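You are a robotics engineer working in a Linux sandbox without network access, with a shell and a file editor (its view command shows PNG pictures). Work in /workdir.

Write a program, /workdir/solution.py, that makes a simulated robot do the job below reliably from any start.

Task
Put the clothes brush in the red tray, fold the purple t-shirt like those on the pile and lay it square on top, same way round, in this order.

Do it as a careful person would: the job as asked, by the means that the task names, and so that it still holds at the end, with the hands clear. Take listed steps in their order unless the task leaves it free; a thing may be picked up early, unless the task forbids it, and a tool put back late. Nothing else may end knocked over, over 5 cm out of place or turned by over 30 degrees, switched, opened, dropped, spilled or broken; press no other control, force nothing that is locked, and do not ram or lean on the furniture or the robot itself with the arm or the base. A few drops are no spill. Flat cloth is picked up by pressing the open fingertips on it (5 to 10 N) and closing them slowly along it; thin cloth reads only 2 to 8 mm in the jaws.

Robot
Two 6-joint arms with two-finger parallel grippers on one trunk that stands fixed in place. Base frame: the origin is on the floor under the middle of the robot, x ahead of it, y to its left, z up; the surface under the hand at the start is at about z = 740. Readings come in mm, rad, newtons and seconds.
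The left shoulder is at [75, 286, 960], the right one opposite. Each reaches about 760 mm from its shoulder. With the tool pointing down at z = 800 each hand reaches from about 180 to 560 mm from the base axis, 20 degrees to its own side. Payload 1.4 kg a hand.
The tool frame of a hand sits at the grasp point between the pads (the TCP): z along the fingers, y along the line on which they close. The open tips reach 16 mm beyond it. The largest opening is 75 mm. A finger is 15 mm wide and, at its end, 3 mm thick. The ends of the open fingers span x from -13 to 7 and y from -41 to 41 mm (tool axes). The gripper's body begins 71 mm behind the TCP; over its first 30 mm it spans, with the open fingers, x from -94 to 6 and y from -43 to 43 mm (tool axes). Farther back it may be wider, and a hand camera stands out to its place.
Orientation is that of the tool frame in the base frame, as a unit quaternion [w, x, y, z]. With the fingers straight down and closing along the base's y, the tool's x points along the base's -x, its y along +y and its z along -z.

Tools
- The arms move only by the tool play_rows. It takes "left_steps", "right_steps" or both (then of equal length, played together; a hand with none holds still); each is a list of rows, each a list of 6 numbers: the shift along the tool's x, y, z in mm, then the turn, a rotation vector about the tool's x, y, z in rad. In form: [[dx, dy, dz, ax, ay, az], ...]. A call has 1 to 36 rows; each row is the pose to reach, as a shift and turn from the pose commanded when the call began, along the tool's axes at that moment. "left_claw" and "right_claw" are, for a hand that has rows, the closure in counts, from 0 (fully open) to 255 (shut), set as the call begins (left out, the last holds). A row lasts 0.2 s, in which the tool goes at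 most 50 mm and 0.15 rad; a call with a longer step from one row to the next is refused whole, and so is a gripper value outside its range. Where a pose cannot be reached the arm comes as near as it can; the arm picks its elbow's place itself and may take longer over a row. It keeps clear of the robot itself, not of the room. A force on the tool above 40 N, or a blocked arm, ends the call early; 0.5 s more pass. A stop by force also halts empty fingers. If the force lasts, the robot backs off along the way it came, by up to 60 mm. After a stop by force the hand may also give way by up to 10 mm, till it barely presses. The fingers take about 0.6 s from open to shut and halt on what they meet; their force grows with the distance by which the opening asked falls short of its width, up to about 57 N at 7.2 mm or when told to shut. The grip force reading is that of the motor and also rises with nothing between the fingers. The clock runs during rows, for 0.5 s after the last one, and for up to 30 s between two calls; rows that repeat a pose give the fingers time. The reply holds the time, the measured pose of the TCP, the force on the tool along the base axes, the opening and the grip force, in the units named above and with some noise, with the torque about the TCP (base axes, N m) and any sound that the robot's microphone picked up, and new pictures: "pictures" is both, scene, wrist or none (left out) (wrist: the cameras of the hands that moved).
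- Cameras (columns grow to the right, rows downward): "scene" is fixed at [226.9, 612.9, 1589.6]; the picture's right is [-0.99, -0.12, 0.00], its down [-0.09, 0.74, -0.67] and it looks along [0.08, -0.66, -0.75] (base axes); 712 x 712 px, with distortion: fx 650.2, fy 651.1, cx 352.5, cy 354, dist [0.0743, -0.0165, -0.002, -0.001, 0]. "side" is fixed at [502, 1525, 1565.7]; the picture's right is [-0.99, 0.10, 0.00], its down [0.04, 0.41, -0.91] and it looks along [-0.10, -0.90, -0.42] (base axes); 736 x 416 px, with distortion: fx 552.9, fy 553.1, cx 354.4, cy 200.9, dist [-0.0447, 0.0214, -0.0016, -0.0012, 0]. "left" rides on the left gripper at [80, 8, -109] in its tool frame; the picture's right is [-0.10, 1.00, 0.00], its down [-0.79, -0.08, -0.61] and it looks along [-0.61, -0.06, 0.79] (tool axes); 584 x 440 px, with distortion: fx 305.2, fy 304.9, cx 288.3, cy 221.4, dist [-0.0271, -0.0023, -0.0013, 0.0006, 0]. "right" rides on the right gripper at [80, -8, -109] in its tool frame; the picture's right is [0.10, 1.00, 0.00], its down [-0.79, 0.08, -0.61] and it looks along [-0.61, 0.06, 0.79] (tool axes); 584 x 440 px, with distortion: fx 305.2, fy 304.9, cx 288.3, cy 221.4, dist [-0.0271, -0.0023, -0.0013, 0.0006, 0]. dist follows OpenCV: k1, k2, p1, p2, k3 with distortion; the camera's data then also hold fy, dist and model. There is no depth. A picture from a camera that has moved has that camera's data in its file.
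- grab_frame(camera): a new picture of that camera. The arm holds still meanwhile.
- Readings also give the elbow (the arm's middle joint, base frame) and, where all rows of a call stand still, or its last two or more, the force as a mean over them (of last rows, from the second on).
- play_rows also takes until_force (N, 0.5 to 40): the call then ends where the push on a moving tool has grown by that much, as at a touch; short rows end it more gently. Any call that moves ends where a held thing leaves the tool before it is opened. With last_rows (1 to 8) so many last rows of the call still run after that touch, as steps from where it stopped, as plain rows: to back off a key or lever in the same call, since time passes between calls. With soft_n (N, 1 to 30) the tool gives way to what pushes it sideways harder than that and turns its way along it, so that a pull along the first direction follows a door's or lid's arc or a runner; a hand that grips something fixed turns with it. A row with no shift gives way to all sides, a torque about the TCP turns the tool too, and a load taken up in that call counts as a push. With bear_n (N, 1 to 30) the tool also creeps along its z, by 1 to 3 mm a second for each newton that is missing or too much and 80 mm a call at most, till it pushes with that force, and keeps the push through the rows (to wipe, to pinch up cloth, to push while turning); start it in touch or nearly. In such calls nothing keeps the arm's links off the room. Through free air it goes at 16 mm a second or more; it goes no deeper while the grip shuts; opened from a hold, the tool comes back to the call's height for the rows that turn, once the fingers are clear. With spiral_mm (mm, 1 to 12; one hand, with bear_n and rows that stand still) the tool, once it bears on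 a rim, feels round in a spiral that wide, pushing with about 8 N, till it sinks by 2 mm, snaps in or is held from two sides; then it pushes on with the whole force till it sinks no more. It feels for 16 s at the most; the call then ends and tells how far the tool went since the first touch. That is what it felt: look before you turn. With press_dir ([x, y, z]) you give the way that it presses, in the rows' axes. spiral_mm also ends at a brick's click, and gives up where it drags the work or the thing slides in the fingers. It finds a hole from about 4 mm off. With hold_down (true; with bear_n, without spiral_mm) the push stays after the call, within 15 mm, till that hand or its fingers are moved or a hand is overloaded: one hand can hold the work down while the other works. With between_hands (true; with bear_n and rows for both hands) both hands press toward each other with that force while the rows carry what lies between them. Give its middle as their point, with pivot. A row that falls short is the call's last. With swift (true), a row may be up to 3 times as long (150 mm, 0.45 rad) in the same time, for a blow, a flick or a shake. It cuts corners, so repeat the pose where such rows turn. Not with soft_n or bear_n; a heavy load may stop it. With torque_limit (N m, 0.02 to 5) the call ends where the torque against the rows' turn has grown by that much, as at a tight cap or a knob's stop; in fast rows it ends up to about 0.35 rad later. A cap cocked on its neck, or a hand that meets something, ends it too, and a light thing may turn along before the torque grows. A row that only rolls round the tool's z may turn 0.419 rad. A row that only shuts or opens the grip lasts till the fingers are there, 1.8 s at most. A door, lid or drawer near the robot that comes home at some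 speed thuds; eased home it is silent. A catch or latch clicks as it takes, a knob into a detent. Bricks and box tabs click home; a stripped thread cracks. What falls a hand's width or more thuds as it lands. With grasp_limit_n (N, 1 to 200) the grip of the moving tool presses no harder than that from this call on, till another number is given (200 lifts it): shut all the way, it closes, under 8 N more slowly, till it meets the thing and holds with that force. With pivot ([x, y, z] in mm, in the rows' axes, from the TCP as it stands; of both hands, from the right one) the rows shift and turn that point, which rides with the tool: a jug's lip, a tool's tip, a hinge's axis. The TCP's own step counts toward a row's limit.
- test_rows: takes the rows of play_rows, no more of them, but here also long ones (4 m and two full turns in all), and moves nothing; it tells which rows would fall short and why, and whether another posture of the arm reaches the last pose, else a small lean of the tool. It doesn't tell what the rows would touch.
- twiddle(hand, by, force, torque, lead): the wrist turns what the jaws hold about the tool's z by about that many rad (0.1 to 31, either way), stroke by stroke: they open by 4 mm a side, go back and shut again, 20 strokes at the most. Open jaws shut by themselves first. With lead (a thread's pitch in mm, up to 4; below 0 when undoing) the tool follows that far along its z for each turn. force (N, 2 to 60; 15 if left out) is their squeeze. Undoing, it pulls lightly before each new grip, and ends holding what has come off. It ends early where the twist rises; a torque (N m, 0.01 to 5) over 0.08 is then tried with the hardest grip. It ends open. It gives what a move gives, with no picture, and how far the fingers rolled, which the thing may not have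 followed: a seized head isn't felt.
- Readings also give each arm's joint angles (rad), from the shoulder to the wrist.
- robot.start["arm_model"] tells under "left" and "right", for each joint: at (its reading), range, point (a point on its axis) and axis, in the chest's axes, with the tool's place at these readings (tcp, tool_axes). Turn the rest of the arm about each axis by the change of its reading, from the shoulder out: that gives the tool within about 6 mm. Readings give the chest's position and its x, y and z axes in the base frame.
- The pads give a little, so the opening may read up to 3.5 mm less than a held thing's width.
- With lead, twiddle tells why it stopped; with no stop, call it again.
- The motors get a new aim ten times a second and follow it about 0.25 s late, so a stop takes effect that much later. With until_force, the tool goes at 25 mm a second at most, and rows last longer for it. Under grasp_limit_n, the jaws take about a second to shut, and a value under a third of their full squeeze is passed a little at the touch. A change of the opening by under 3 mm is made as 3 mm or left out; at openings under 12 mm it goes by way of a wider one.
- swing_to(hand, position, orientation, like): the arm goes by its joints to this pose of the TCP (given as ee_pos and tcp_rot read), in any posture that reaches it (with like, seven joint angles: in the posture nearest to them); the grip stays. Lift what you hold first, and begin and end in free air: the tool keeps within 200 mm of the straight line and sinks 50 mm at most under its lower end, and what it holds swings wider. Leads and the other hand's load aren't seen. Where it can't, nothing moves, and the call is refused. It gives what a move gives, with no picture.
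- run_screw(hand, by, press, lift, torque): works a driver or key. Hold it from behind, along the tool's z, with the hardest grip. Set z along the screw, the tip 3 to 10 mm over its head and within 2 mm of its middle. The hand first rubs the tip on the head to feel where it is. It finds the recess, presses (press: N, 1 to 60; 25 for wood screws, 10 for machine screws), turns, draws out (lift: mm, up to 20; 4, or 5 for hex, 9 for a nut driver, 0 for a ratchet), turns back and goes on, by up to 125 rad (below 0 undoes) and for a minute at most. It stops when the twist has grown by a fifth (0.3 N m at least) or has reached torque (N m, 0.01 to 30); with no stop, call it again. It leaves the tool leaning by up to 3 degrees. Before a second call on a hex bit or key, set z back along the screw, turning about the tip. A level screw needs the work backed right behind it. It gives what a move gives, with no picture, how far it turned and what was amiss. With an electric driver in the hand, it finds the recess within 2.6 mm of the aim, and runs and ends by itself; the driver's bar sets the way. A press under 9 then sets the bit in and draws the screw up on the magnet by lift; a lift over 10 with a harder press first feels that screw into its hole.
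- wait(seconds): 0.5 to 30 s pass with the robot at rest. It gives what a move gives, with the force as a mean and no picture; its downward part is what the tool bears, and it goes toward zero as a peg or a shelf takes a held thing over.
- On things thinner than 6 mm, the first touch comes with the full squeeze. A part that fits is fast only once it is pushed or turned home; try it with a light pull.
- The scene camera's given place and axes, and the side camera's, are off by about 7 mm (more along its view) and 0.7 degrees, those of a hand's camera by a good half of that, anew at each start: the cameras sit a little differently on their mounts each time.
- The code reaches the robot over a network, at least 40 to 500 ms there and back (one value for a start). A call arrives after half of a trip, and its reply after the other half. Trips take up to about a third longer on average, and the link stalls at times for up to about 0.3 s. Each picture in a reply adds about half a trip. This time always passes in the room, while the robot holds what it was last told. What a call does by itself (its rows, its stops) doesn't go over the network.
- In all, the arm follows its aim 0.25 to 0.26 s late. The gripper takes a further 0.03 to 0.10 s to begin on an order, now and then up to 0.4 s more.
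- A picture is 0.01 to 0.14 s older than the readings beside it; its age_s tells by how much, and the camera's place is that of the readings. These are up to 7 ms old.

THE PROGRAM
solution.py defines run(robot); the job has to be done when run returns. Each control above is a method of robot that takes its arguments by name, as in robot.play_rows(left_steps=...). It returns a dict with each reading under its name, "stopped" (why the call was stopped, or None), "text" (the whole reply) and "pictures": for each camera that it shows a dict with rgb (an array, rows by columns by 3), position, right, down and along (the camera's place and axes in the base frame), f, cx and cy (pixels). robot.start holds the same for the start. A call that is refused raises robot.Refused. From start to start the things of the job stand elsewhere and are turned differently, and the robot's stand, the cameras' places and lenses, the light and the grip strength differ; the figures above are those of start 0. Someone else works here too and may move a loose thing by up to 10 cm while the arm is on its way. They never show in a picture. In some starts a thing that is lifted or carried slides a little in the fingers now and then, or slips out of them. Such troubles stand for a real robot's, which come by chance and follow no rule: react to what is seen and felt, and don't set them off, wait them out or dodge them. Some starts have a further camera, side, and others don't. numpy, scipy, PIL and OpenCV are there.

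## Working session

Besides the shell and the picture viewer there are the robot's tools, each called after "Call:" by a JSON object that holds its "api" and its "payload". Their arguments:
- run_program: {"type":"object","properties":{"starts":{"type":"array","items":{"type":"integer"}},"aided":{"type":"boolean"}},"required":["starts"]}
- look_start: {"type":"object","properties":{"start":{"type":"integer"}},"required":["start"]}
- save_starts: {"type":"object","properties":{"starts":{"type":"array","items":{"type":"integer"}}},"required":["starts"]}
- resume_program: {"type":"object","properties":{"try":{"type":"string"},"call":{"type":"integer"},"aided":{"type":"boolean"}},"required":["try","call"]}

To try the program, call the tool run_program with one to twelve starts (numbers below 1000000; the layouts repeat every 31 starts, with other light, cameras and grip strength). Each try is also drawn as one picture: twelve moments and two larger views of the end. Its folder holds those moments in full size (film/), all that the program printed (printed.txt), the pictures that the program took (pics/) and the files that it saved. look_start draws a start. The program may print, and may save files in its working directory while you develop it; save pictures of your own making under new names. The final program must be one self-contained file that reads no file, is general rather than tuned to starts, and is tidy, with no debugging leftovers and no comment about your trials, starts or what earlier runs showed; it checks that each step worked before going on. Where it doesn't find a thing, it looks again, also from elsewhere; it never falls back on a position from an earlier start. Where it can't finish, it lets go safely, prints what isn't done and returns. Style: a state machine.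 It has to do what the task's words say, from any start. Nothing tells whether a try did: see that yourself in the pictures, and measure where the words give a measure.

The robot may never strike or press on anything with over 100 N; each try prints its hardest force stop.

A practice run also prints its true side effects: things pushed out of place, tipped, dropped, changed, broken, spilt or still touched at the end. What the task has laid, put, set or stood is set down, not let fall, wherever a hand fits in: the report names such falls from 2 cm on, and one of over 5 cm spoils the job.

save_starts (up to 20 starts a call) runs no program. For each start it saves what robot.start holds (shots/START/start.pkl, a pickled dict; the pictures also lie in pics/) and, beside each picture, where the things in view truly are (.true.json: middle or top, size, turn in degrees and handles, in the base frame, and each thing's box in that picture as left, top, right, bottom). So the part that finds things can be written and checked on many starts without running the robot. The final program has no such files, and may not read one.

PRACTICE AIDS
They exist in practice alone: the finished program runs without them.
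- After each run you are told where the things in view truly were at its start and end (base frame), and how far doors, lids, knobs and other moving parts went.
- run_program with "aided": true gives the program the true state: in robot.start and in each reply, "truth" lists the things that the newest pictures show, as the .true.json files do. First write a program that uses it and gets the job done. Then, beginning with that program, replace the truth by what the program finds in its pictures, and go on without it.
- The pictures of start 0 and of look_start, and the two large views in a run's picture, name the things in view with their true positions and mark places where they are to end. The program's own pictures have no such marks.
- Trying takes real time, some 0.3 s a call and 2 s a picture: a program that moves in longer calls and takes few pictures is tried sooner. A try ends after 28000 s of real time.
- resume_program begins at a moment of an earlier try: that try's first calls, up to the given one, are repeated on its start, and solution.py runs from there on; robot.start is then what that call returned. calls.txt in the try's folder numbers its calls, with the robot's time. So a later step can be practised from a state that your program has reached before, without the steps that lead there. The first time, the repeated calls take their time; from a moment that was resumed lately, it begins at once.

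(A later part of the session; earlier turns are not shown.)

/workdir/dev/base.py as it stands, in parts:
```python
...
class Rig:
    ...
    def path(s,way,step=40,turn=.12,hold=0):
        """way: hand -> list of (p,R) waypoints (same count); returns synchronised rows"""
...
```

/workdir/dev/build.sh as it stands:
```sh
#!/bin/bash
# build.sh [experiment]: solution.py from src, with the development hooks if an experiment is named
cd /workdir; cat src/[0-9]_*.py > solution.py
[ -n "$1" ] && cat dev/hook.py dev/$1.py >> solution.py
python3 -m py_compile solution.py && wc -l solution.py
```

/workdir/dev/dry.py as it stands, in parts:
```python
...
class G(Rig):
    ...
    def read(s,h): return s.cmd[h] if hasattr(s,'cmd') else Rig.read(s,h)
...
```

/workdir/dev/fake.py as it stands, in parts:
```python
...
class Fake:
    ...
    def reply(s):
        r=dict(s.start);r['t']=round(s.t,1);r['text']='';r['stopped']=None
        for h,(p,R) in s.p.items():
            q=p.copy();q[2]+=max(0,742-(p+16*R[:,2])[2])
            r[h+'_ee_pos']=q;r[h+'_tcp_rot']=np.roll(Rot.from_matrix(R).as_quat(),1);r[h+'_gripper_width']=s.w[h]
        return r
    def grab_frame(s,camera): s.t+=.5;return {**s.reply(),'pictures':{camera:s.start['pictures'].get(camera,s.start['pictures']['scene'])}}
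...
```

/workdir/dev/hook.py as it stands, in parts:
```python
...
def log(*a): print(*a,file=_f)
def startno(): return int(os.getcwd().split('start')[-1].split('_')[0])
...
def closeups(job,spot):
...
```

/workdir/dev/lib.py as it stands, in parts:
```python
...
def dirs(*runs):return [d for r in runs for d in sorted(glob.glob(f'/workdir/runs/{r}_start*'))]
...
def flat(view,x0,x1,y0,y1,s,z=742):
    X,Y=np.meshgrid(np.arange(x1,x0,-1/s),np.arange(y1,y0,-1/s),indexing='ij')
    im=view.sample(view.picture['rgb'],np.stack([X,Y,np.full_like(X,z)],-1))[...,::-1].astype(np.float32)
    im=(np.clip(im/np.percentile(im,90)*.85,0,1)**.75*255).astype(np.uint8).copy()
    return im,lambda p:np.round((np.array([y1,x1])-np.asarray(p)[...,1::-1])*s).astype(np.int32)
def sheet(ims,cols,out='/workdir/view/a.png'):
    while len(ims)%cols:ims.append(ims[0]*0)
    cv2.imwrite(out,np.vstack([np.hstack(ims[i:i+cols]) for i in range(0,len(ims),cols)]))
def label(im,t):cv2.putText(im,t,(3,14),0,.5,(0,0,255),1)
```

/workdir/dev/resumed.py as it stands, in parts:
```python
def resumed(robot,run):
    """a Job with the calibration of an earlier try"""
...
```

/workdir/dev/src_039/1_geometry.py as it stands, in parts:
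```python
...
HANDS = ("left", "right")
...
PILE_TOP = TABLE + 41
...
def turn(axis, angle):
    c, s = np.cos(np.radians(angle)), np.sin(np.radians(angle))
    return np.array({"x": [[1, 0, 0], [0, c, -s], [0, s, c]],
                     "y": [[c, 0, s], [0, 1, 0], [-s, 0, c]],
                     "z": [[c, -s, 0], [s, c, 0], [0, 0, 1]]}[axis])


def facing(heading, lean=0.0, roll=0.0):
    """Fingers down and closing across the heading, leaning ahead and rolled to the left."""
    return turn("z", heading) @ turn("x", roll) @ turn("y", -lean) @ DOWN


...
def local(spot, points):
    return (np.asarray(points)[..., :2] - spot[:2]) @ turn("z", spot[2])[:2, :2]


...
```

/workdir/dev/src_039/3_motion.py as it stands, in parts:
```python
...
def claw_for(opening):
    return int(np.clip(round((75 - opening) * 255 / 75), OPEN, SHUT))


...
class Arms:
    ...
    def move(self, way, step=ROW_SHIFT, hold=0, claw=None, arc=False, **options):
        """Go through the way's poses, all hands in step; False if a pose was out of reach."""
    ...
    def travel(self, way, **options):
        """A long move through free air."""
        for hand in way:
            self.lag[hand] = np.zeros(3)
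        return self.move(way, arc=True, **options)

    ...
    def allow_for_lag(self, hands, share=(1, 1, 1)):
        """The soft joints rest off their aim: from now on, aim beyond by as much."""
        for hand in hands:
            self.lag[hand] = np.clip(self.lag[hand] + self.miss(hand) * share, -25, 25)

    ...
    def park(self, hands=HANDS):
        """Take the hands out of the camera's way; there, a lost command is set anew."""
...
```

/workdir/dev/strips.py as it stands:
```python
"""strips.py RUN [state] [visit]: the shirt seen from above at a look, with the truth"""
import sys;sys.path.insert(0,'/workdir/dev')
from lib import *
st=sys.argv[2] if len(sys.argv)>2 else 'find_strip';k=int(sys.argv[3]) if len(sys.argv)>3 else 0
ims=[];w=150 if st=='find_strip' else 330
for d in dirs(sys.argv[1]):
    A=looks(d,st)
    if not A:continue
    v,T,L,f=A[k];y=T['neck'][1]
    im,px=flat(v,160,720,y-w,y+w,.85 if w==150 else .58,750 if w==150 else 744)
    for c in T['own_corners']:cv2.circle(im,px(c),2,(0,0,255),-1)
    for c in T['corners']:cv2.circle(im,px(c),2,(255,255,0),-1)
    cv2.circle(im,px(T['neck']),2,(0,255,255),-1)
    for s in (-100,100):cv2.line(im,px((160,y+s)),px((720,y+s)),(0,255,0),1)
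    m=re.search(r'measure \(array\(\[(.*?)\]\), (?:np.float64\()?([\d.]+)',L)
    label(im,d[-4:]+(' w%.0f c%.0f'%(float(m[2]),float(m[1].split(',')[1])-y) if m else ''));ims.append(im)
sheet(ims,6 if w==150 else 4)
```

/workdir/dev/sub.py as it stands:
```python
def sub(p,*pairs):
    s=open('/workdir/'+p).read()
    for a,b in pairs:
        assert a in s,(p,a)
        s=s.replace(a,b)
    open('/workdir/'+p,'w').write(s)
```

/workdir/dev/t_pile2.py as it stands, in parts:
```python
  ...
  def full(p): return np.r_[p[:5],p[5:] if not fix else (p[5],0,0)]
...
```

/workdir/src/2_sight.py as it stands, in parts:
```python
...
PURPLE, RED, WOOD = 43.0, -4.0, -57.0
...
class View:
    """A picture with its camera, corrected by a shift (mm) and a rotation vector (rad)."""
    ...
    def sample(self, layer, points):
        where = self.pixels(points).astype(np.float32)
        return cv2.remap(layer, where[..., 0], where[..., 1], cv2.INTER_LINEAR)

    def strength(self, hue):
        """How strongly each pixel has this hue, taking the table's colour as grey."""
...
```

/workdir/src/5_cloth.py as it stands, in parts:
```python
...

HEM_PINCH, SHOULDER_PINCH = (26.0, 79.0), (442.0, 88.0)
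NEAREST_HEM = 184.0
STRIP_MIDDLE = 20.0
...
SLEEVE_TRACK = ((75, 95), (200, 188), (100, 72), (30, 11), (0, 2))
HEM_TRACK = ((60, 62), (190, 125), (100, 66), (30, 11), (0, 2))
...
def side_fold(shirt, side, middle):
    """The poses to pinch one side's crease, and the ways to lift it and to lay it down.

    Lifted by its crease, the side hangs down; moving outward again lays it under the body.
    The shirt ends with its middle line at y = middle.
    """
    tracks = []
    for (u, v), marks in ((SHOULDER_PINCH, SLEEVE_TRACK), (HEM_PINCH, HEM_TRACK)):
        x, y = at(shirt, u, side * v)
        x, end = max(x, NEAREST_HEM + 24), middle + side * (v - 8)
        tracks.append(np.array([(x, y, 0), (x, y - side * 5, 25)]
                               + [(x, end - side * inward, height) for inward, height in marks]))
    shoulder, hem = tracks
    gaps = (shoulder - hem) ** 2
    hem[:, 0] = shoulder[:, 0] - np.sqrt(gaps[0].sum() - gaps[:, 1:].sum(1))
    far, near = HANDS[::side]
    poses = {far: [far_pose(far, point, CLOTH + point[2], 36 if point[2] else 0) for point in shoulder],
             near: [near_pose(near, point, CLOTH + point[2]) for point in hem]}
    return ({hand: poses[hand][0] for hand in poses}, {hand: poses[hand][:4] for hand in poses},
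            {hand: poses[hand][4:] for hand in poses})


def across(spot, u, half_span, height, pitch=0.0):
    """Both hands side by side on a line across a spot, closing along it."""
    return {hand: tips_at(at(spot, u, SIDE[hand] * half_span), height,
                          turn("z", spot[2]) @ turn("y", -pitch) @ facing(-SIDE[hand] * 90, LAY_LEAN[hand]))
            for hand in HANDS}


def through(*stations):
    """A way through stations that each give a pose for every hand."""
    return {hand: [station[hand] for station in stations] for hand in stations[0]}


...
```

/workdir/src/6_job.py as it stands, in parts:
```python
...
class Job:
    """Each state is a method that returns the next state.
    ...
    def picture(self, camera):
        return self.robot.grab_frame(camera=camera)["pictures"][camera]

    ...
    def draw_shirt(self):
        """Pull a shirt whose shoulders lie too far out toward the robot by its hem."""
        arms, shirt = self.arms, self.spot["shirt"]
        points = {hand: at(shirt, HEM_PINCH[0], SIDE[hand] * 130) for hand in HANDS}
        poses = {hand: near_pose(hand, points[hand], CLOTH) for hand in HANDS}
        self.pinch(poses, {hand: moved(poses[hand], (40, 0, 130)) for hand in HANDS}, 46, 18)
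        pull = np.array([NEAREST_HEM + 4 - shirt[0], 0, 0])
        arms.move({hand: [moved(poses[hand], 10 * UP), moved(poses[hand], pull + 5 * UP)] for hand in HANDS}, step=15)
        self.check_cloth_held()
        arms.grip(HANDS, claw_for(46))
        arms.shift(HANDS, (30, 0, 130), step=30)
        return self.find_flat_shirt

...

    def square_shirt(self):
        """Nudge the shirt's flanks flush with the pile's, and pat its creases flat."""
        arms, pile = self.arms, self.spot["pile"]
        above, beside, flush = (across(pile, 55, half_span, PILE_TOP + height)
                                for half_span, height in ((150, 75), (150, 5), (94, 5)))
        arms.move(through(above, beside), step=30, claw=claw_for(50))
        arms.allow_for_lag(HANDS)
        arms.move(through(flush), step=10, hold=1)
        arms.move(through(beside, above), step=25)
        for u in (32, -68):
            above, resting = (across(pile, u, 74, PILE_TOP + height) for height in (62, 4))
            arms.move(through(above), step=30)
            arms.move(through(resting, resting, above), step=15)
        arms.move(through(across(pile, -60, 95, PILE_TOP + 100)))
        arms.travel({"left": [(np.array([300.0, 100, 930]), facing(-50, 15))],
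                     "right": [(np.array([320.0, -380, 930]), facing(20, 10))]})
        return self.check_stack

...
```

View /workdir/view/a.png

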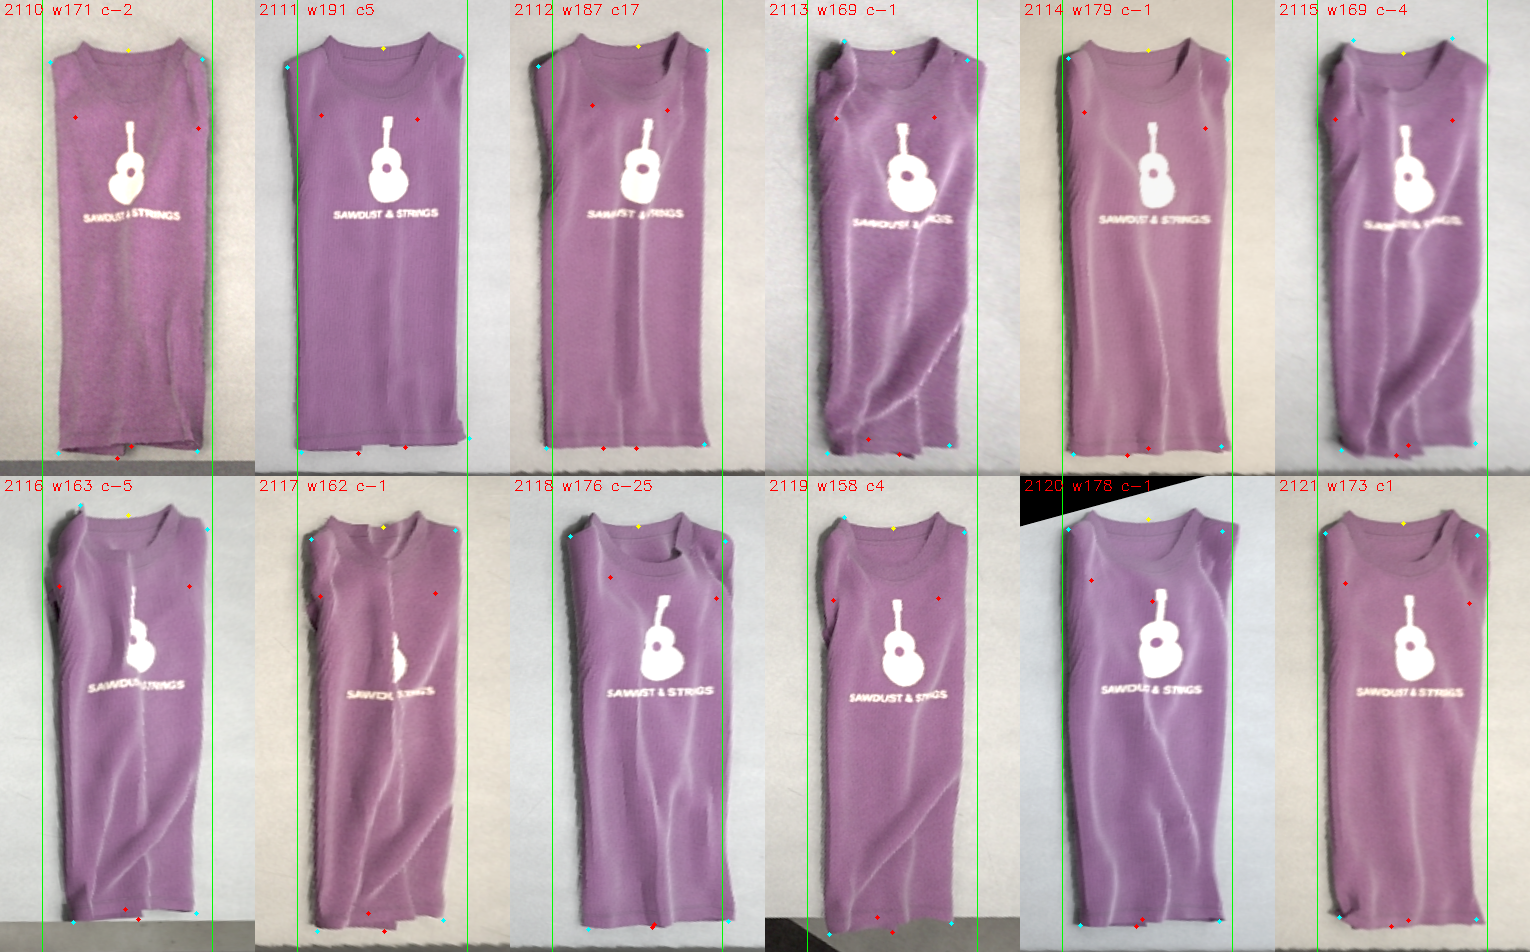

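```bash
cd /workdir; python3 dev/strips.py 040 find_flat_shirt -1 | tail -3
```

```text
(no output)
```

View /workdir/view/a.png

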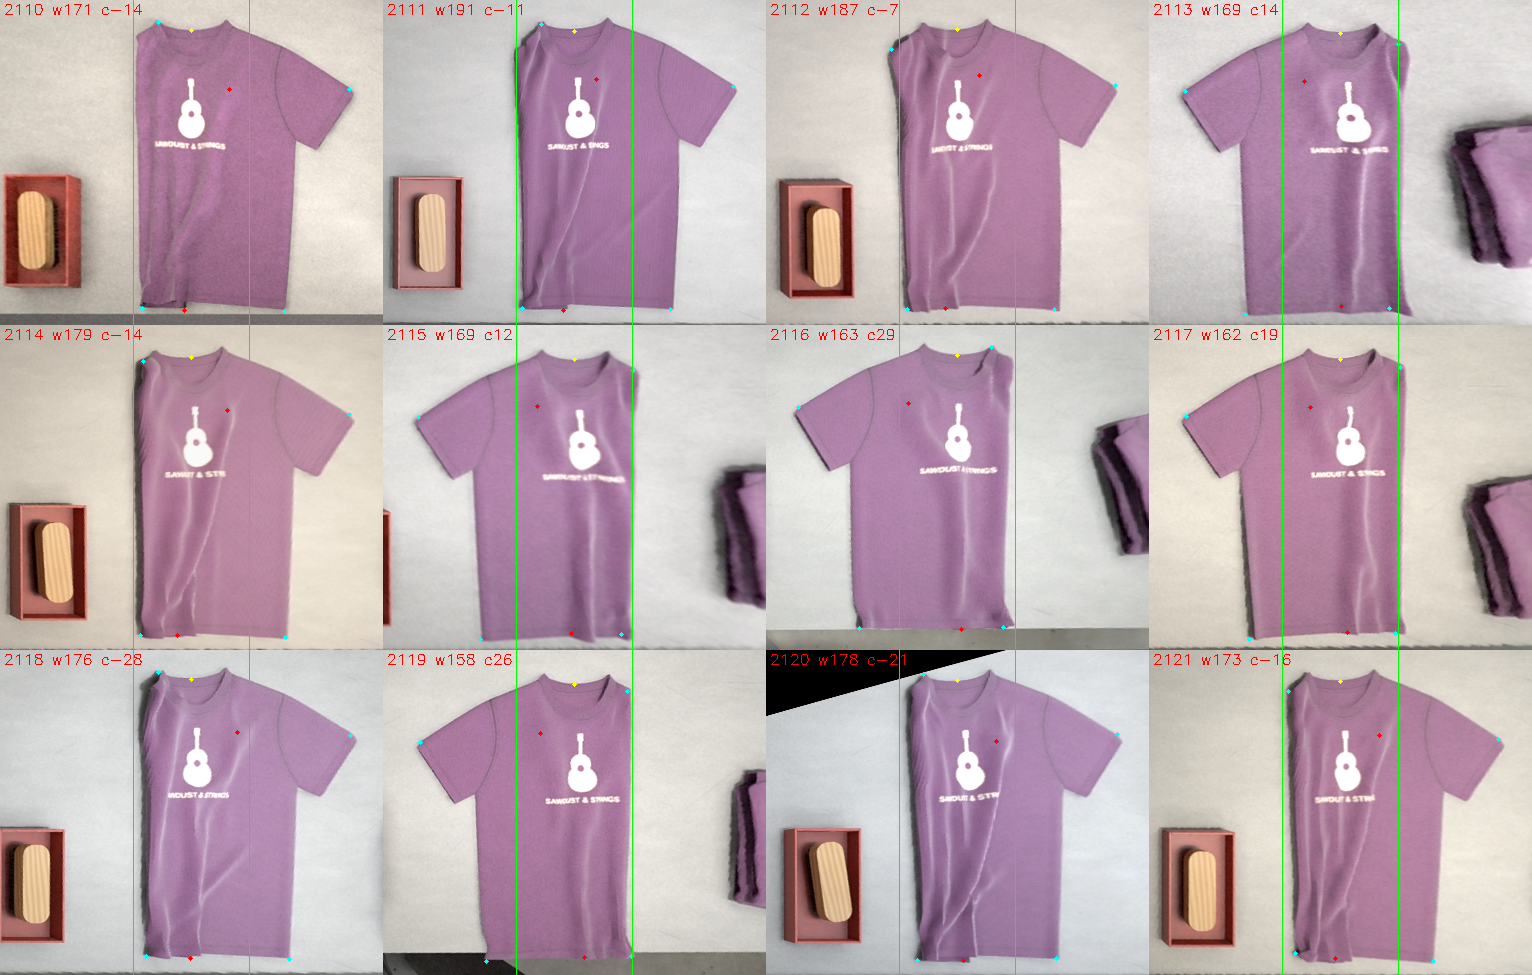

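```bash
cd /workdir; cat dev/resumed.py dev/exp035.py; for n in 2111 2112; do grep -E "STATE (square|check_stack)" runs/040_start$n/log.txt; grep -n "" runs/040_start$n/calls.txt | sed -n 92,104p | cut -c1-110; done; ls runs | tail -3
```

```text
def resumed(robot,run):
    """a Job with the calibration of an earlier try"""
    robot.start['pictures']=robot.grab_frame(camera='scene')['pictures']
    j=Job(robot);A=j.arms
    L=open('/workdir/runs/%s_start%d/log.txt'%(run,startno())).read();l=[x for x in L.split('\n') if x.startswith('calib [')][0]
    v=[np.array(x.replace(',',' ').split(),float) for x in re.findall(r'\[(.*?)\]',l)]
    j.correction=np.r_[v[0],np.radians(v[1])];A.offset=dict(left=v[2],right=v[3]);A.wrist_error=dict(left=np.radians(v[4]),right=np.radians(v[5]))
    log(l);A.astray=set(HANDS);A.park()
    return j,L
def resumed(robot,run):
    """a Job with the calibration of an earlier try"""
    robot.start['pictures']=robot.grab_frame(camera='scene')['pictures']
    j=Job(robot);A=j.arms
    L=open('/workdir/runs/%s_start%d/log.txt'%(run,startno())).read();l=[x for x in L.split('\n') if x.startswith('calib [')][0]
    v=[np.array(x.replace(',',' ').split(),float) for x in re.findall(r'\[(.*?)\]',l)]
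    j.correction=np.r_[v[0],np.radians(v[1])];A.offset=dict(left=v[2],right=v[3]);A.wrist_error=dict(left=np.radians(v[4]),right=np.radians(v[5]))
    log(l);A.astray=set(HANDS);A.park()
    return j,L
def run(robot):
    log('variant',{},{});j,L=resumed(robot,'030');A=j.arms
    pile=pickle.load(open('/workdir/runs/030_start%d/top0.pkl'%startno(),'rb'))['spot']
    home={"left": [(np.array([300.0, 100, 930]), facing(-50, 15))],"right": [(np.array([320.0, -380, 930]), facing(20, 10))]}
    A.travel(home,claw=claw_for(50))
    for u in (-65,25):
        up=across(pile,u,74,PILE_TOP+55);down=across(pile,u,74,PILE_TOP+2)
        A.move(through(up),step=30);A.move(through(down),step=15,hold=1);A.move(through(up),step=20)
    A.move(through(across(pile,55,150,PILE_TOP+60),across(pile,55,150,PILE_TOP+2)),step=30)
    A.allow_for_lag(HANDS)
    A.move(through(across(pile,55,90,PILE_TOP+2)),step=10,hold=1);j.glance();_truth(j)
    A.move(through(across(pile,55,150,PILE_TOP+2),across(pile,55,150,PILE_TOP+100)),step=20)
    A.travel(home);A.park();closeups(j,pile)
    A.travel(home,claw=claw_for(50))
    A.move(through(across(pile,55,150,PILE_TOP+60),across(pile,55,150,PILE_TOP+2)),step=30)
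    A.allow_for_lag(HANDS)
    A.move(through(across(pile,55,80,PILE_TOP+2)),step=10,hold=1);j.glance();_truth(j)
    A.move(through(across(pile,55,150,PILE_TOP+2),across(pile,55,150,PILE_TOP+100)),step=20)
    A.travel(home);A.park();closeups(j,pile)
STATE square_shirt 182.8 cpu 5.0
STATE check_stack 210.0 cpu 5.2
STATE check_stack 227.5 cpu 5.5
92:92 169.9 s play_rows
93:93 171.1 s play_rows
94:94 174.2 s play_rows
95:95 175.6 s play_rows
96:96 181.2 s play_rows
97:97 182.8 s play_rows
98:98 185.2 s play_rows
99:99 187.4 s play_rows
100:100 189.2 s play_rows
101:101 190.4 s play_rows
102:102 192.8 s play_rows
103:103 194.2 s play_rows
104:104 196.6 s play_rows
STATE square_shirt 197.3 cpu 5.5
STATE check_stack 226.7 cpu 5.7
STATE check_stack 244.6 cpu 6.0
92:92 183.8 s play_rows
93:93 185.1 s play_rows
94:94 188.2 s play_rows
95:95 189.8 s play_rows
96:96 195.6 s play_rows
97:97 197.3 s play_rows
98:98 199.9 s play_rows
99:99 202.2 s play_rows
100:100 204.2 s play_rows
101:101 205.5 s play_rows
102:102 208.0 s play_rows
103:103 209.6 s play_rows
104:104 212.2 s play_rows
040_start2119
040_start2120
040_start2121
```

```bash
cd /workdir; cat dev/resumed.py > dev/exp041.py; cat >> dev/exp041.py <<'E'
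HOME={"left": [(np.array([300.0, 100, 930]), facing(-50, 15))],"right": [(np.array([320.0, -380, 930]), facing(20, 10))]}
def tuck(A,pile,u,span,h=5,opening=50):
    above,beside,flush=(across(pile,u,s,PILE_TOP+z) for s,z in ((150,75),(150,h),(span,h)))
    A.move(through(above,beside),step=30,claw=claw_for(opening));A.allow_for_lag(HANDS)
    A.move(through(flush),step=10,hold=1);A.move(through(beside,above),step=25)
def pat(A,pile,us=(32,-68),span=74):
    for u in us:
        above,resting=(across(pile,u,span,PILE_TOP+h) for h in (62,4))
        A.move(through(above),step=30,claw=claw_for(50));A.move(through(resting,resting,above),step=15)
def show(j,pile):
    A=j.arms;A.move(through(across(pile,-60,95,PILE_TOP+100)));A.travel(HOME);A.park();closeups(j,pile);A.travel(HOME)
def run(robot):
    log('variant',{},{});robot.start['pictures']=robot.grab_frame(camera='scene')['pictures']
    pile=pickle.load(open('/workdir/runs/040_start%d/top0.pkl'%startno(),'rb'))['spot']
    k=Job(robot);k.arms.travel(HOME)
    robot.start.update({a:b for a,b in k.arms.reply.items() if a!='pictures'})
    j,L=resumed(robot,'040');A=j.arms
    closeups(j,pile);A.travel(HOME)
    pat(A,pile);show(j,pile)
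    tuck(A,pile,75,96,5,60);show(j,pile)
    tuck(A,pile,45,96,5,60);show(j,pile)
    pat(A,pile,(20,),70);show(j,pile)
E
dev/build.sh exp041
```

```text
1424 solution.py
```

Call:
{"api": "resume_program", "payload": {"try": "040_start2112", "call": 97, "aided": true}}

```text
start 2112: the program ran to its end; ended at 321 s after 50 calls; force stops 0; side effects: tee pile was pushed out of place; picture: runs/041_start2112/film.png
truly, at the start (base frame, mm): clothes brush middle [733.0, -397.0, 757.0], turned 52.0 degrees; red tray top [315.0, 295.0, 744.0], turned -90.0 degrees; purple t-shirt middle [444.0, -40.0, 742.0], its own corners (two of the hem, then the upper outer ends) [[184.0, 142.0, 742.0], [184.0, -222.0, 743.0], [571.0, -315.0, 743.0], [571.0, 234.0, 743.0]], the middle of its top edge [668.0, -40.0, 742.0], 100% lying open; folded purple t-shirt middle [336.0, -460.0, 771.0], turned -90.0 degrees; folded purple t-shirt middle [333.0, -457.0, 750.0], turned -93.0 degrees; red tray middle [315.0, 295.0, 754.0], turned -90.0 degrees
truly, at the end (base frame, mm): clothes brush middle [310.0, 293.0, 761.0], turned 91.0 degrees; red tray top [315.0, 295.0, 744.0], turned -90.0 degrees; purple t-shirt middle [365.0, -191.0, 793.0], its own corners (two of the hem, then the upper outer ends) [[482.0, -92.0, 787.0], [488.0, -250.0, 786.0], [432.0, -166.0, 793.0], [423.0, -192.0, 786.0]], the middle of its top edge [481.0, -206.0, 783.0], 28% lying open; folded purple t-shirt middle [375.0, -190.0, 771.0], turned -90.0 degrees; folded purple t-shirt middle [371.0, -196.0, 750.0], turned -91.0 degrees; red tray middle [315.0, 295.0, 754.0], turned -90.0 degrees
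```

Call:
{"api": "resume_program", "payload": {"try": "040_start2111", "call": 97, "aided": true}}

```text
start 2111: the program ran to its end; ended at 299 s after 50 calls; force stops 0; side effects: tee pile was pushed out of place; picture: runs/042_start2111/film.png
truly, at the start (base frame, mm): clothes brush middle [574.0, -418.0, 757.0], turned 133.0 degrees; red tray top [315.0, 295.0, 744.0], turned -90.0 degrees; purple t-shirt middle [444.0, -40.0, 742.0], its own corners (two of the hem, then the upper outer ends) [[184.0, 142.0, 742.0], [184.0, -222.0, 743.0], [571.0, -315.0, 743.0], [571.0, 234.0, 743.0]], the middle of its top edge [668.0, -40.0, 742.0], 100% lying open; folded purple t-shirt middle [342.0, -473.0, 771.0], turned -92.0 degrees; folded purple t-shirt middle [339.0, -471.0, 750.0], turned -94.0 degrees; red tray middle [315.0, 295.0, 754.0], turned -90.0 degrees
truly, at the end (base frame, mm): clothes brush middle [316.0, 296.0, 761.0], turned 91.0 degrees; red tray top [315.0, 295.0, 744.0], turned -90.0 degrees; purple t-shirt middle [360.0, -204.0, 793.0], its own corners (two of the hem, then the upper outer ends) [[476.0, -99.0, 781.0], [479.0, -250.0, 786.0], [429.0, -170.0, 799.0], [406.0, -222.0, 789.0]], the middle of its top edge [474.0, -214.0, 783.0], 28% lying open; folded purple t-shirt middle [378.0, -202.0, 771.0], turned -90.0 degrees; folded purple t-shirt middle [376.0, -208.0, 750.0], turned -91.0 degrees; red tray middle [315.0, 295.0, 754.0], turned -90.0 degrees
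```

```bash
cd /workdir; cat > dev/seq.py <<'E'
"""seq.py RUN...: every close-up of these runs, in a row per run"""
import sys,pickle;sys.path.insert(0,'/workdir/dev')
from lib import *
ims=[];S=1.1;N=0
for d in dirs(*sys.argv[1:]):
    fs=sorted(glob.glob(d+'/top*.pkl'));N=max(N,len(fs))
    for f in fs:
        o=pickle.load(open(f,'rb'));v=View(o['pic'],o['c']);T=o['truth']
        top=[t for t in T if 'folded' in t['name'] and 'centre' in t and t['centre'][2]>765];sh=[t for t in T if 'neck' in t][0]
        spot=np.r_[top[0]['centre'][:2],top[0]['yaw']+90] if top else o['spot']
        U,V=np.meshgrid(np.arange(170,-170,-1/S),np.arange(165,-165,-1/S),indexing='ij')
        P=np.concatenate([spot[:2]+np.stack([U,V],-1)@turn('z',spot[2])[:2,:2].T,np.full(U.shape+(1,),792.)],-1)
        im=v.sample(v.picture['rgb'],P)[...,::-1].astype(np.float32)
        m=v.sample(v.strength(PURPLE),P)>.25;m=cv2.morphologyEx(m.astype(np.uint8),cv2.MORPH_OPEN,np.ones((3,3)))>0
        c=im[120:270,120:260];im=(np.clip(im/np.percentile(c,97)*.8,0,1)**.8*255).astype(np.uint8).copy()
        px=lambda u,w:(int(round((165-w)*S)),int(round((170-u)*S)))
        cv2.rectangle(im,px(122,107.5),px(-122,-107.5),(0,255,0),1)
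        for c in sh['own_corners']:cv2.circle(im,px(*local(spot,np.array(c))),2,(0,0,255),-1)
        label(im,'%s box %d (%d %d) top %d'%(d[-4:],np.ptp(V[m]),V[m].max(),V[m].min(),sh['top_z']));ims.append(im)
sheet(ims,min(N,5))
E
python3 dev/seq.py 041 042; grep -A2 "tuck" runs/041*/log.txt | grep -A2 "rows=[67]" | cut -c1-150 | head -30
```

```text
[17] move<tuck<<module><_run_code rows=7 t=250.0 real=10 stop=None
    left tip [452.9 -89.6 788.1] off [ 0.4  2.3 -2. ] lag [-1.   0.8 -4.1] rot [-0.3 -0.2 -0. ] F [-3.1, 2.1, -0.1] w 60.3 0.0
    right tip [ 451.2 -283.7  783.7] off [-1.7  0.3 -4.7] lag [-1.6  3.  -3.5] rot [-0.3  0.1  0.2] F [0.7, -0.7, -0.1] w 61.0 0.1
[18] move<tuck<<module><_run_code rows=6 t=251.9 real=9 stop=None
    left tip [450.3 -35.6 850.7] off [-2.1  2.3 -9.5] lag [-1.   0.8 -4.1] rot [0.4 0.3 0.2] F [5.0, -2.7, -0.6] w 60.3 0.0
    right tip [ 450.5 -334.4  852. ] off [-2.4  3.5 -6.4] lag [-1.6  3.  -3.5] rot [-0.2  0.4  0.2] F [-0.4, 0.0, -1.6] w 61.0 0.1
--
[26] move<tuck<<module><_run_code rows=7 t=276.2 real=10 stop=None
    left tip [423.7 -88.  790. ] off [ 1.1  3.9 -0.1] lag [-0.7  2.6 -3.4] rot [-0.4 -0.3  0.1] F [-1.4, 2.3, 0.8] w 60.3 0.0
    right tip [ 421.6 -285.   784.6] off [-1.3 -1.1 -3.8] lag [-1.6  1.5 -3.2] rot [-0.1  0.2 -0.3] F [3.0, -0.9, 0.3] w 59.9 0.0
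[27] move<tuck<<module><_run_code rows=6 t=278.2 real=13 stop=None
    left tip [421.1 -34.8 852.6] off [-1.3  3.1 -7.5] lag [-0.7  2.6 -3.4] rot [0.3 0.3 0.2] F [-0.9, 0.8, -3.0] w 60.3 0.1
    right tip [ 420.2 -334.2  852.5] off [-2.7  3.7 -5.9] lag [-1.6  1.5 -3.2] rot [0.  0.5 0.1] F [-1.0, 0.0, -2.0] w 59.9 0.1
```

View /workdir/view/a.png

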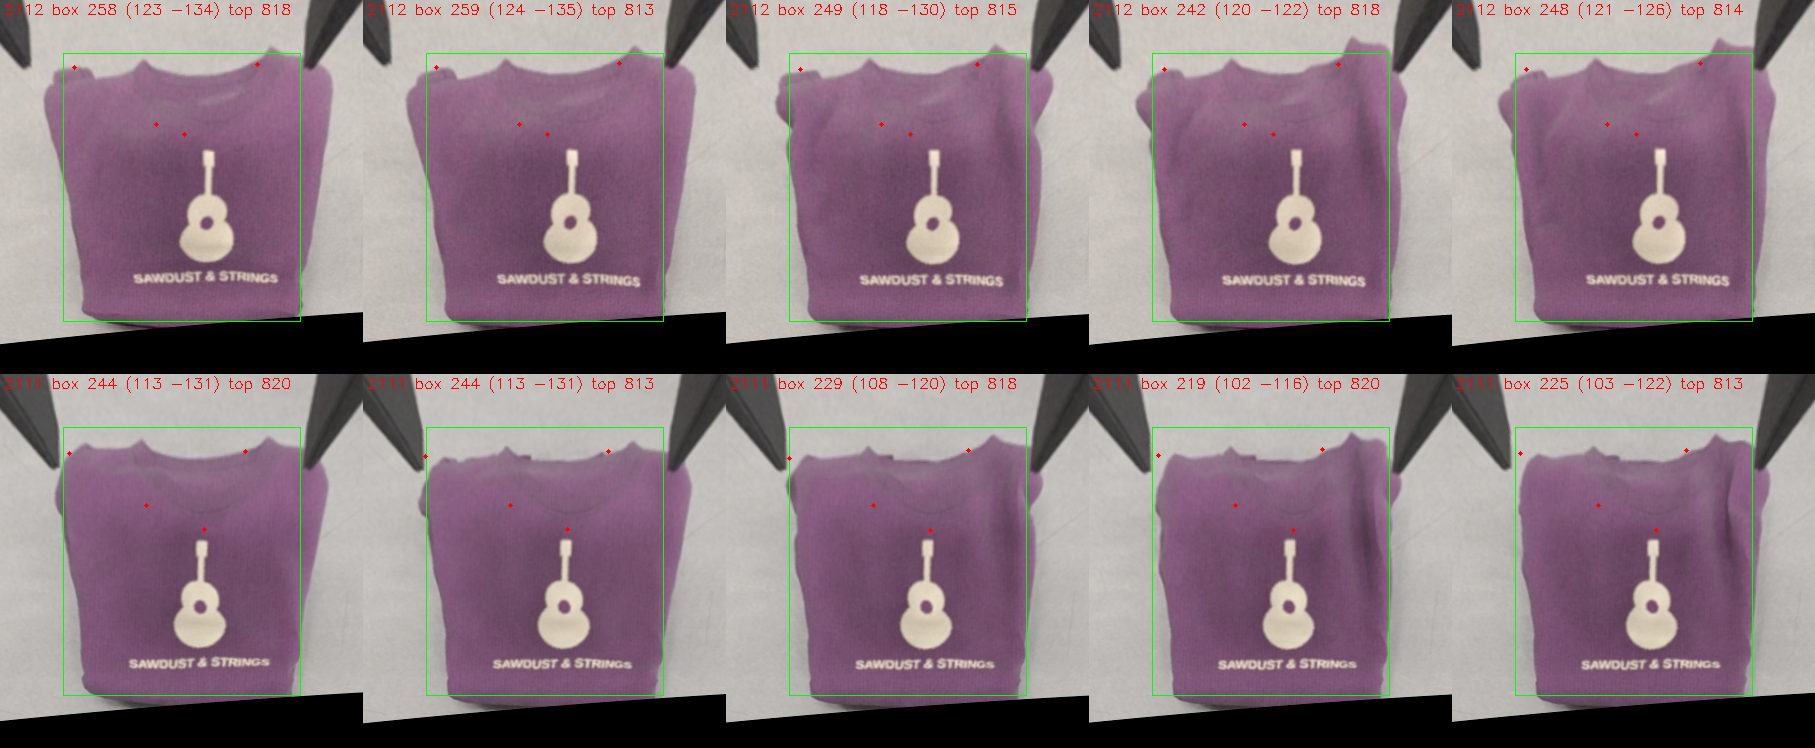

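```bash
cd /workdir; python3 - <<'E'
s=open('dev/exp041.py').read()
a=s.index("    closeups(j,pile);A.travel(HOME)\n    pat(A,pile)")
s=s[:a]+"""    A.travel(HOME)
    tuck(A,pile,42,95,5,44);show(j,pile)
    tuck(A,pile,66,95,5,44);show(j,pile)
    pat(A,pile);show(j,pile)
    tuck(A,pile,70,96,3,24);show(j,pile)
"""
open('dev/exp043.py','w').write(s)
E
dev/build.sh exp043
```

```text
1424 solution.py
```

Call:
{"api": "resume_program", "payload": {"try": "040_start2112", "call": 97, "aided": true}}

```text
start 2112: the program ran to its end; ended at 316 s after 48 calls; force stops 0; side effects: tee pile was pushed out of place; picture: runs/043_start2112/film.png
truly, at the start (base frame, mm): clothes brush middle [733.0, -397.0, 757.0], turned 52.0 degrees; red tray top [315.0, 295.0, 744.0], turned -90.0 degrees; purple t-shirt middle [444.0, -40.0, 742.0], its own corners (two of the hem, then the upper outer ends) [[184.0, 142.0, 742.0], [184.0, -222.0, 743.0], [571.0, -315.0, 743.0], [571.0, 234.0, 743.0]], the middle of its top edge [668.0, -40.0, 742.0], 100% lying open; folded purple t-shirt middle [336.0, -460.0, 771.0], turned -90.0 degrees; folded purple t-shirt middle [333.0, -457.0, 750.0], turned -93.0 degrees; red tray middle [315.0, 295.0, 754.0], turned -90.0 degrees
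truly, at the end (base frame, mm): clothes brush middle [310.0, 293.0, 761.0], turned 91.0 degrees; red tray top [315.0, 295.0, 744.0], turned -90.0 degrees; purple t-shirt middle [365.0, -189.0, 794.0], its own corners (two of the hem, then the upper outer ends) [[481.0, -101.0, 797.0], [486.0, -243.0, 788.0], [431.0, -165.0, 791.0], [423.0, -192.0, 786.0]], the middle of its top edge [480.0, -203.0, 788.0], 27% lying open; folded purple t-shirt middle [375.0, -190.0, 771.0], turned -90.0 degrees; folded purple t-shirt middle [371.0, -196.0, 750.0], turned -91.0 degrees; red tray middle [315.0, 295.0, 754.0], turned -90.0 degrees
```

Call:
{"api": "resume_program", "payload": {"try": "040_start2111", "call": 97, "aided": true}}

```text
start 2111: the program ran to its end; ended at 295 s after 48 calls; force stops 0; side effects: tee pile was pushed out of place; picture: runs/044_start2111/film.png
truly, at the start (base frame, mm): clothes brush middle [574.0, -418.0, 757.0], turned 133.0 degrees; red tray top [315.0, 295.0, 744.0], turned -90.0 degrees; purple t-shirt middle [444.0, -40.0, 742.0], its own corners (two of the hem, then the upper outer ends) [[184.0, 142.0, 742.0], [184.0, -222.0, 743.0], [571.0, -315.0, 743.0], [571.0, 234.0, 743.0]], the middle of its top edge [668.0, -40.0, 742.0], 100% lying open; folded purple t-shirt middle [342.0, -473.0, 771.0], turned -92.0 degrees; folded purple t-shirt middle [339.0, -471.0, 750.0], turned -94.0 degrees; red tray middle [315.0, 295.0, 754.0], turned -90.0 degrees
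truly, at the end (base frame, mm): clothes brush middle [316.0, 296.0, 761.0], turned 91.0 degrees; red tray top [315.0, 295.0, 744.0], turned -90.0 degrees; purple t-shirt middle [360.0, -203.0, 794.0], its own corners (two of the hem, then the upper outer ends) [[475.0, -100.0, 781.0], [479.0, -242.0, 786.0], [428.0, -168.0, 799.0], [405.0, -221.0, 791.0]], the middle of its top edge [472.0, -210.0, 783.0], 27% lying open; folded purple t-shirt middle [378.0, -202.0, 771.0], turned -90.0 degrees; folded purple t-shirt middle [376.0, -208.0, 750.0], turned -91.0 degrees; red tray middle [315.0, 295.0, 754.0], turned -90.0 degrees
```

```bash
cd /workdir; python3 dev/seq.py 043 044
```

```text
(no output)
```

View /workdir/view/a.png

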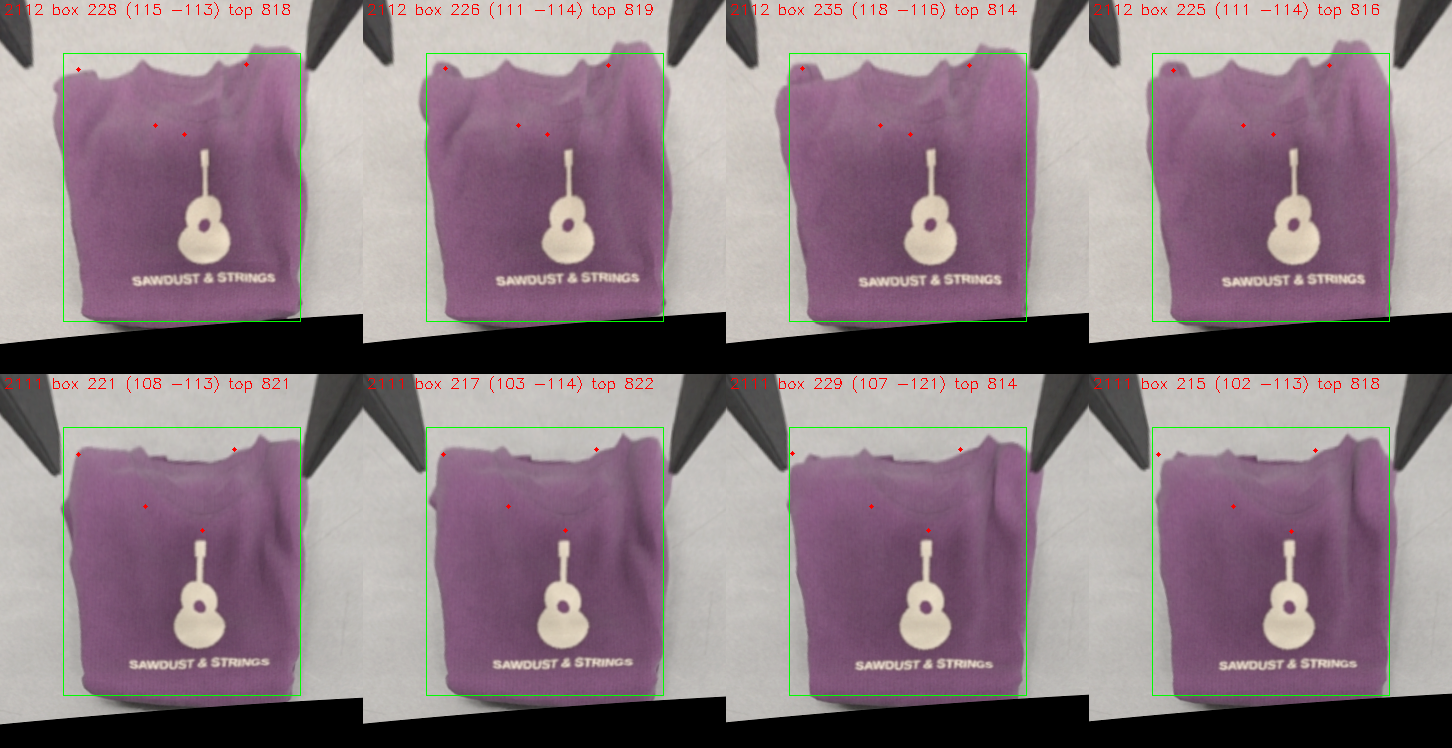

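```bash
cd /workdir; cat > /tmp/e.py <<'E'
import sys;sys.path.insert(0,'dev')
from sub import sub
sub('src/5_cloth.py',("HEM_PINCH, SHOULDER_PINCH = (26.0, 79.0), (442.0, 88.0)\n","SHOULDER_PINCH, HEM_PINCH = 442.0, 26.0\nCREASES = {1: (86.0, 75.0), -1: (89.0, 84.0)}\n"),
("    for (u, v), marks in ((SHOULDER_PINCH, SLEEVE_TRACK), (HEM_PINCH, HEM_TRACK)):","    for u, v, marks in zip((SHOULDER_PINCH, HEM_PINCH), CREASES[side], (SLEEVE_TRACK, HEM_TRACK)):"))
s=open('src/6_job.py').read()
a=s.index("    def square_shirt(self):");b=s.index("        arms.move(through(across(pile, -60, 95")
s=s[:a]+'''    def tuck(self, u, half_span, opening):
        """Nudge both flanks of the laid shirt inward with the sides of the fingers."""
        arms = self.arms
        above, beside, flush = (across(self.spot["pile"], u, span, PILE_TOP + height)
                                for span, height in ((150, 75), (150, 4), (half_span, 4)))
        arms.move(through(above, beside), step=30, claw=claw_for(opening))
        arms.allow_for_lag(HANDS)
        arms.move(through(flush), step=10, hold=1)
        arms.move(through(beside, above), step=25)

    def square_shirt(self):
        """Bring the shirt's flanks flush with the pile's, and pat its creases flat."""
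        arms, pile = self.arms, self.spot["pile"]
        self.tuck(43, 96, 44)
        for u in (-68, 32):
            above, resting = (across(pile, u, 74, PILE_TOP + height) for height in (62, 4))
            arms.move(through(above), step=30)
            arms.move(through(resting, resting, above), step=15)
        self.tuck(68, 100, 26)
'''+s[b:]
s=s.replace("HEM_PINCH[0]","HEM_PINCH")
open('src/6_job.py','w').write(s)
E
python3 /tmp/e.py; dev/build.sh exp039; cat dev/fake.py | tail -30; timeout 550 python3 dev/fake.py 2>&1 | grep -v "^t \|Done\.$" | tail -20
```

```text
1411 solution.py
                    if np.hypot(*(prev[0][:2]-s.T['brush'][:2]))<50:s.w[h]=43;s.held=(h,prev[1].T@(np.r_[s.T['brush'][:2],prev[0][2]]-prev[0]))
            if 'turn_brush' in who and prev[0][2]<790 and abs(prev[0][2]-p0[2])<1:
                b=s.T['brush'];o=s.M['azimuth']('right',b);a=s.M['nearest_axis'](b[2],o+15);b[2]=a-38*np.sign(a-o);b[:2]+=(prev[0]-p0)[:2]*.4
            if 'draw_shirt' in who:s.T['shirt'][0]=188
            if 'push_pile' not in who and not all(s.M['hand_clear']((q[0]+[0,0,max(0,745-(q[0]+16*q[1][:,2])[2])],q[1]),s.T['pile']) for q in [(p0+R0@r[:3],R0@Rot.from_rotvec(r[3:]).as_matrix()) for r in rows]):s.notes.append(f'{who[0]} {h} not clear {(prev[0]+prev[1]@[80,0,-109]).round()} pile {s.T["pile"].round()}')
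            for r in rows:
                q=(p0+R0@r[:3],R0@Rot.from_rotvec(r[3:]).as_matrix());c=q[0]+q[1]@[80,0,-109];c[2]+=max(0,745-(q[0]+16*q[1][:,2])[2])
                if c[2]<768+28 and np.all(abs(s.M['local'](s.T['tray'],c))<(95+20,55+20)):s.notes.append(f'{who[0]} {h} camera at tray')
        s.t+=.2*len(rows)+.8;return s.reply()
for i in map(int,sys.argv[1:] or range(31)):
    d=f'/tmp/fake/x_start{i}';os.makedirs(d,exist_ok=True);os.chdir(d)
    M={'__name__':'sol'};exec(compile(open('/workdir/solution.py').read(),'solution.py','exec'),M);r=Fake(i,M)
    init=M['Job'].__init__
    def init2(self,robot,init=init):init(self,robot);r.job=self
    M['Job'].__init__=init2
    def find(self,shape,hue,need,hint=None,M=M,r=r):
        self.share=1
        for k in ('brush','tray','shirt'):
            if shape is M[k.upper()]:return r.T[k].copy()
        if shape is M['PILE'] and hint is None:return r.T['pile'].copy()
        if shape is M['PILE'] or shape is M['STACK']:r.T['pile']=hint.copy()
        return hint.copy()
    V=M['View'];V.find=find;M['truefit']=lambda*a:np.zeros(6)
    V.find_fingertips=lambda self,pose:self.pixels(M['tip_of'](pose));V.shows_shift=lambda*a:False;V.overhang=lambda*a:0
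    V.measure_strip=lambda self,strip:(strip,194.);M['measure_wrist']=lambda*a:np.radians(WE)
    if 'fake_setup' in M:M['fake_setup'](r)
    print(i,end=' ')
    try:M['run'](r)
    except Exception:traceback.print_exc()
    for n in dict.fromkeys(r.notes):print('     ',n)
```

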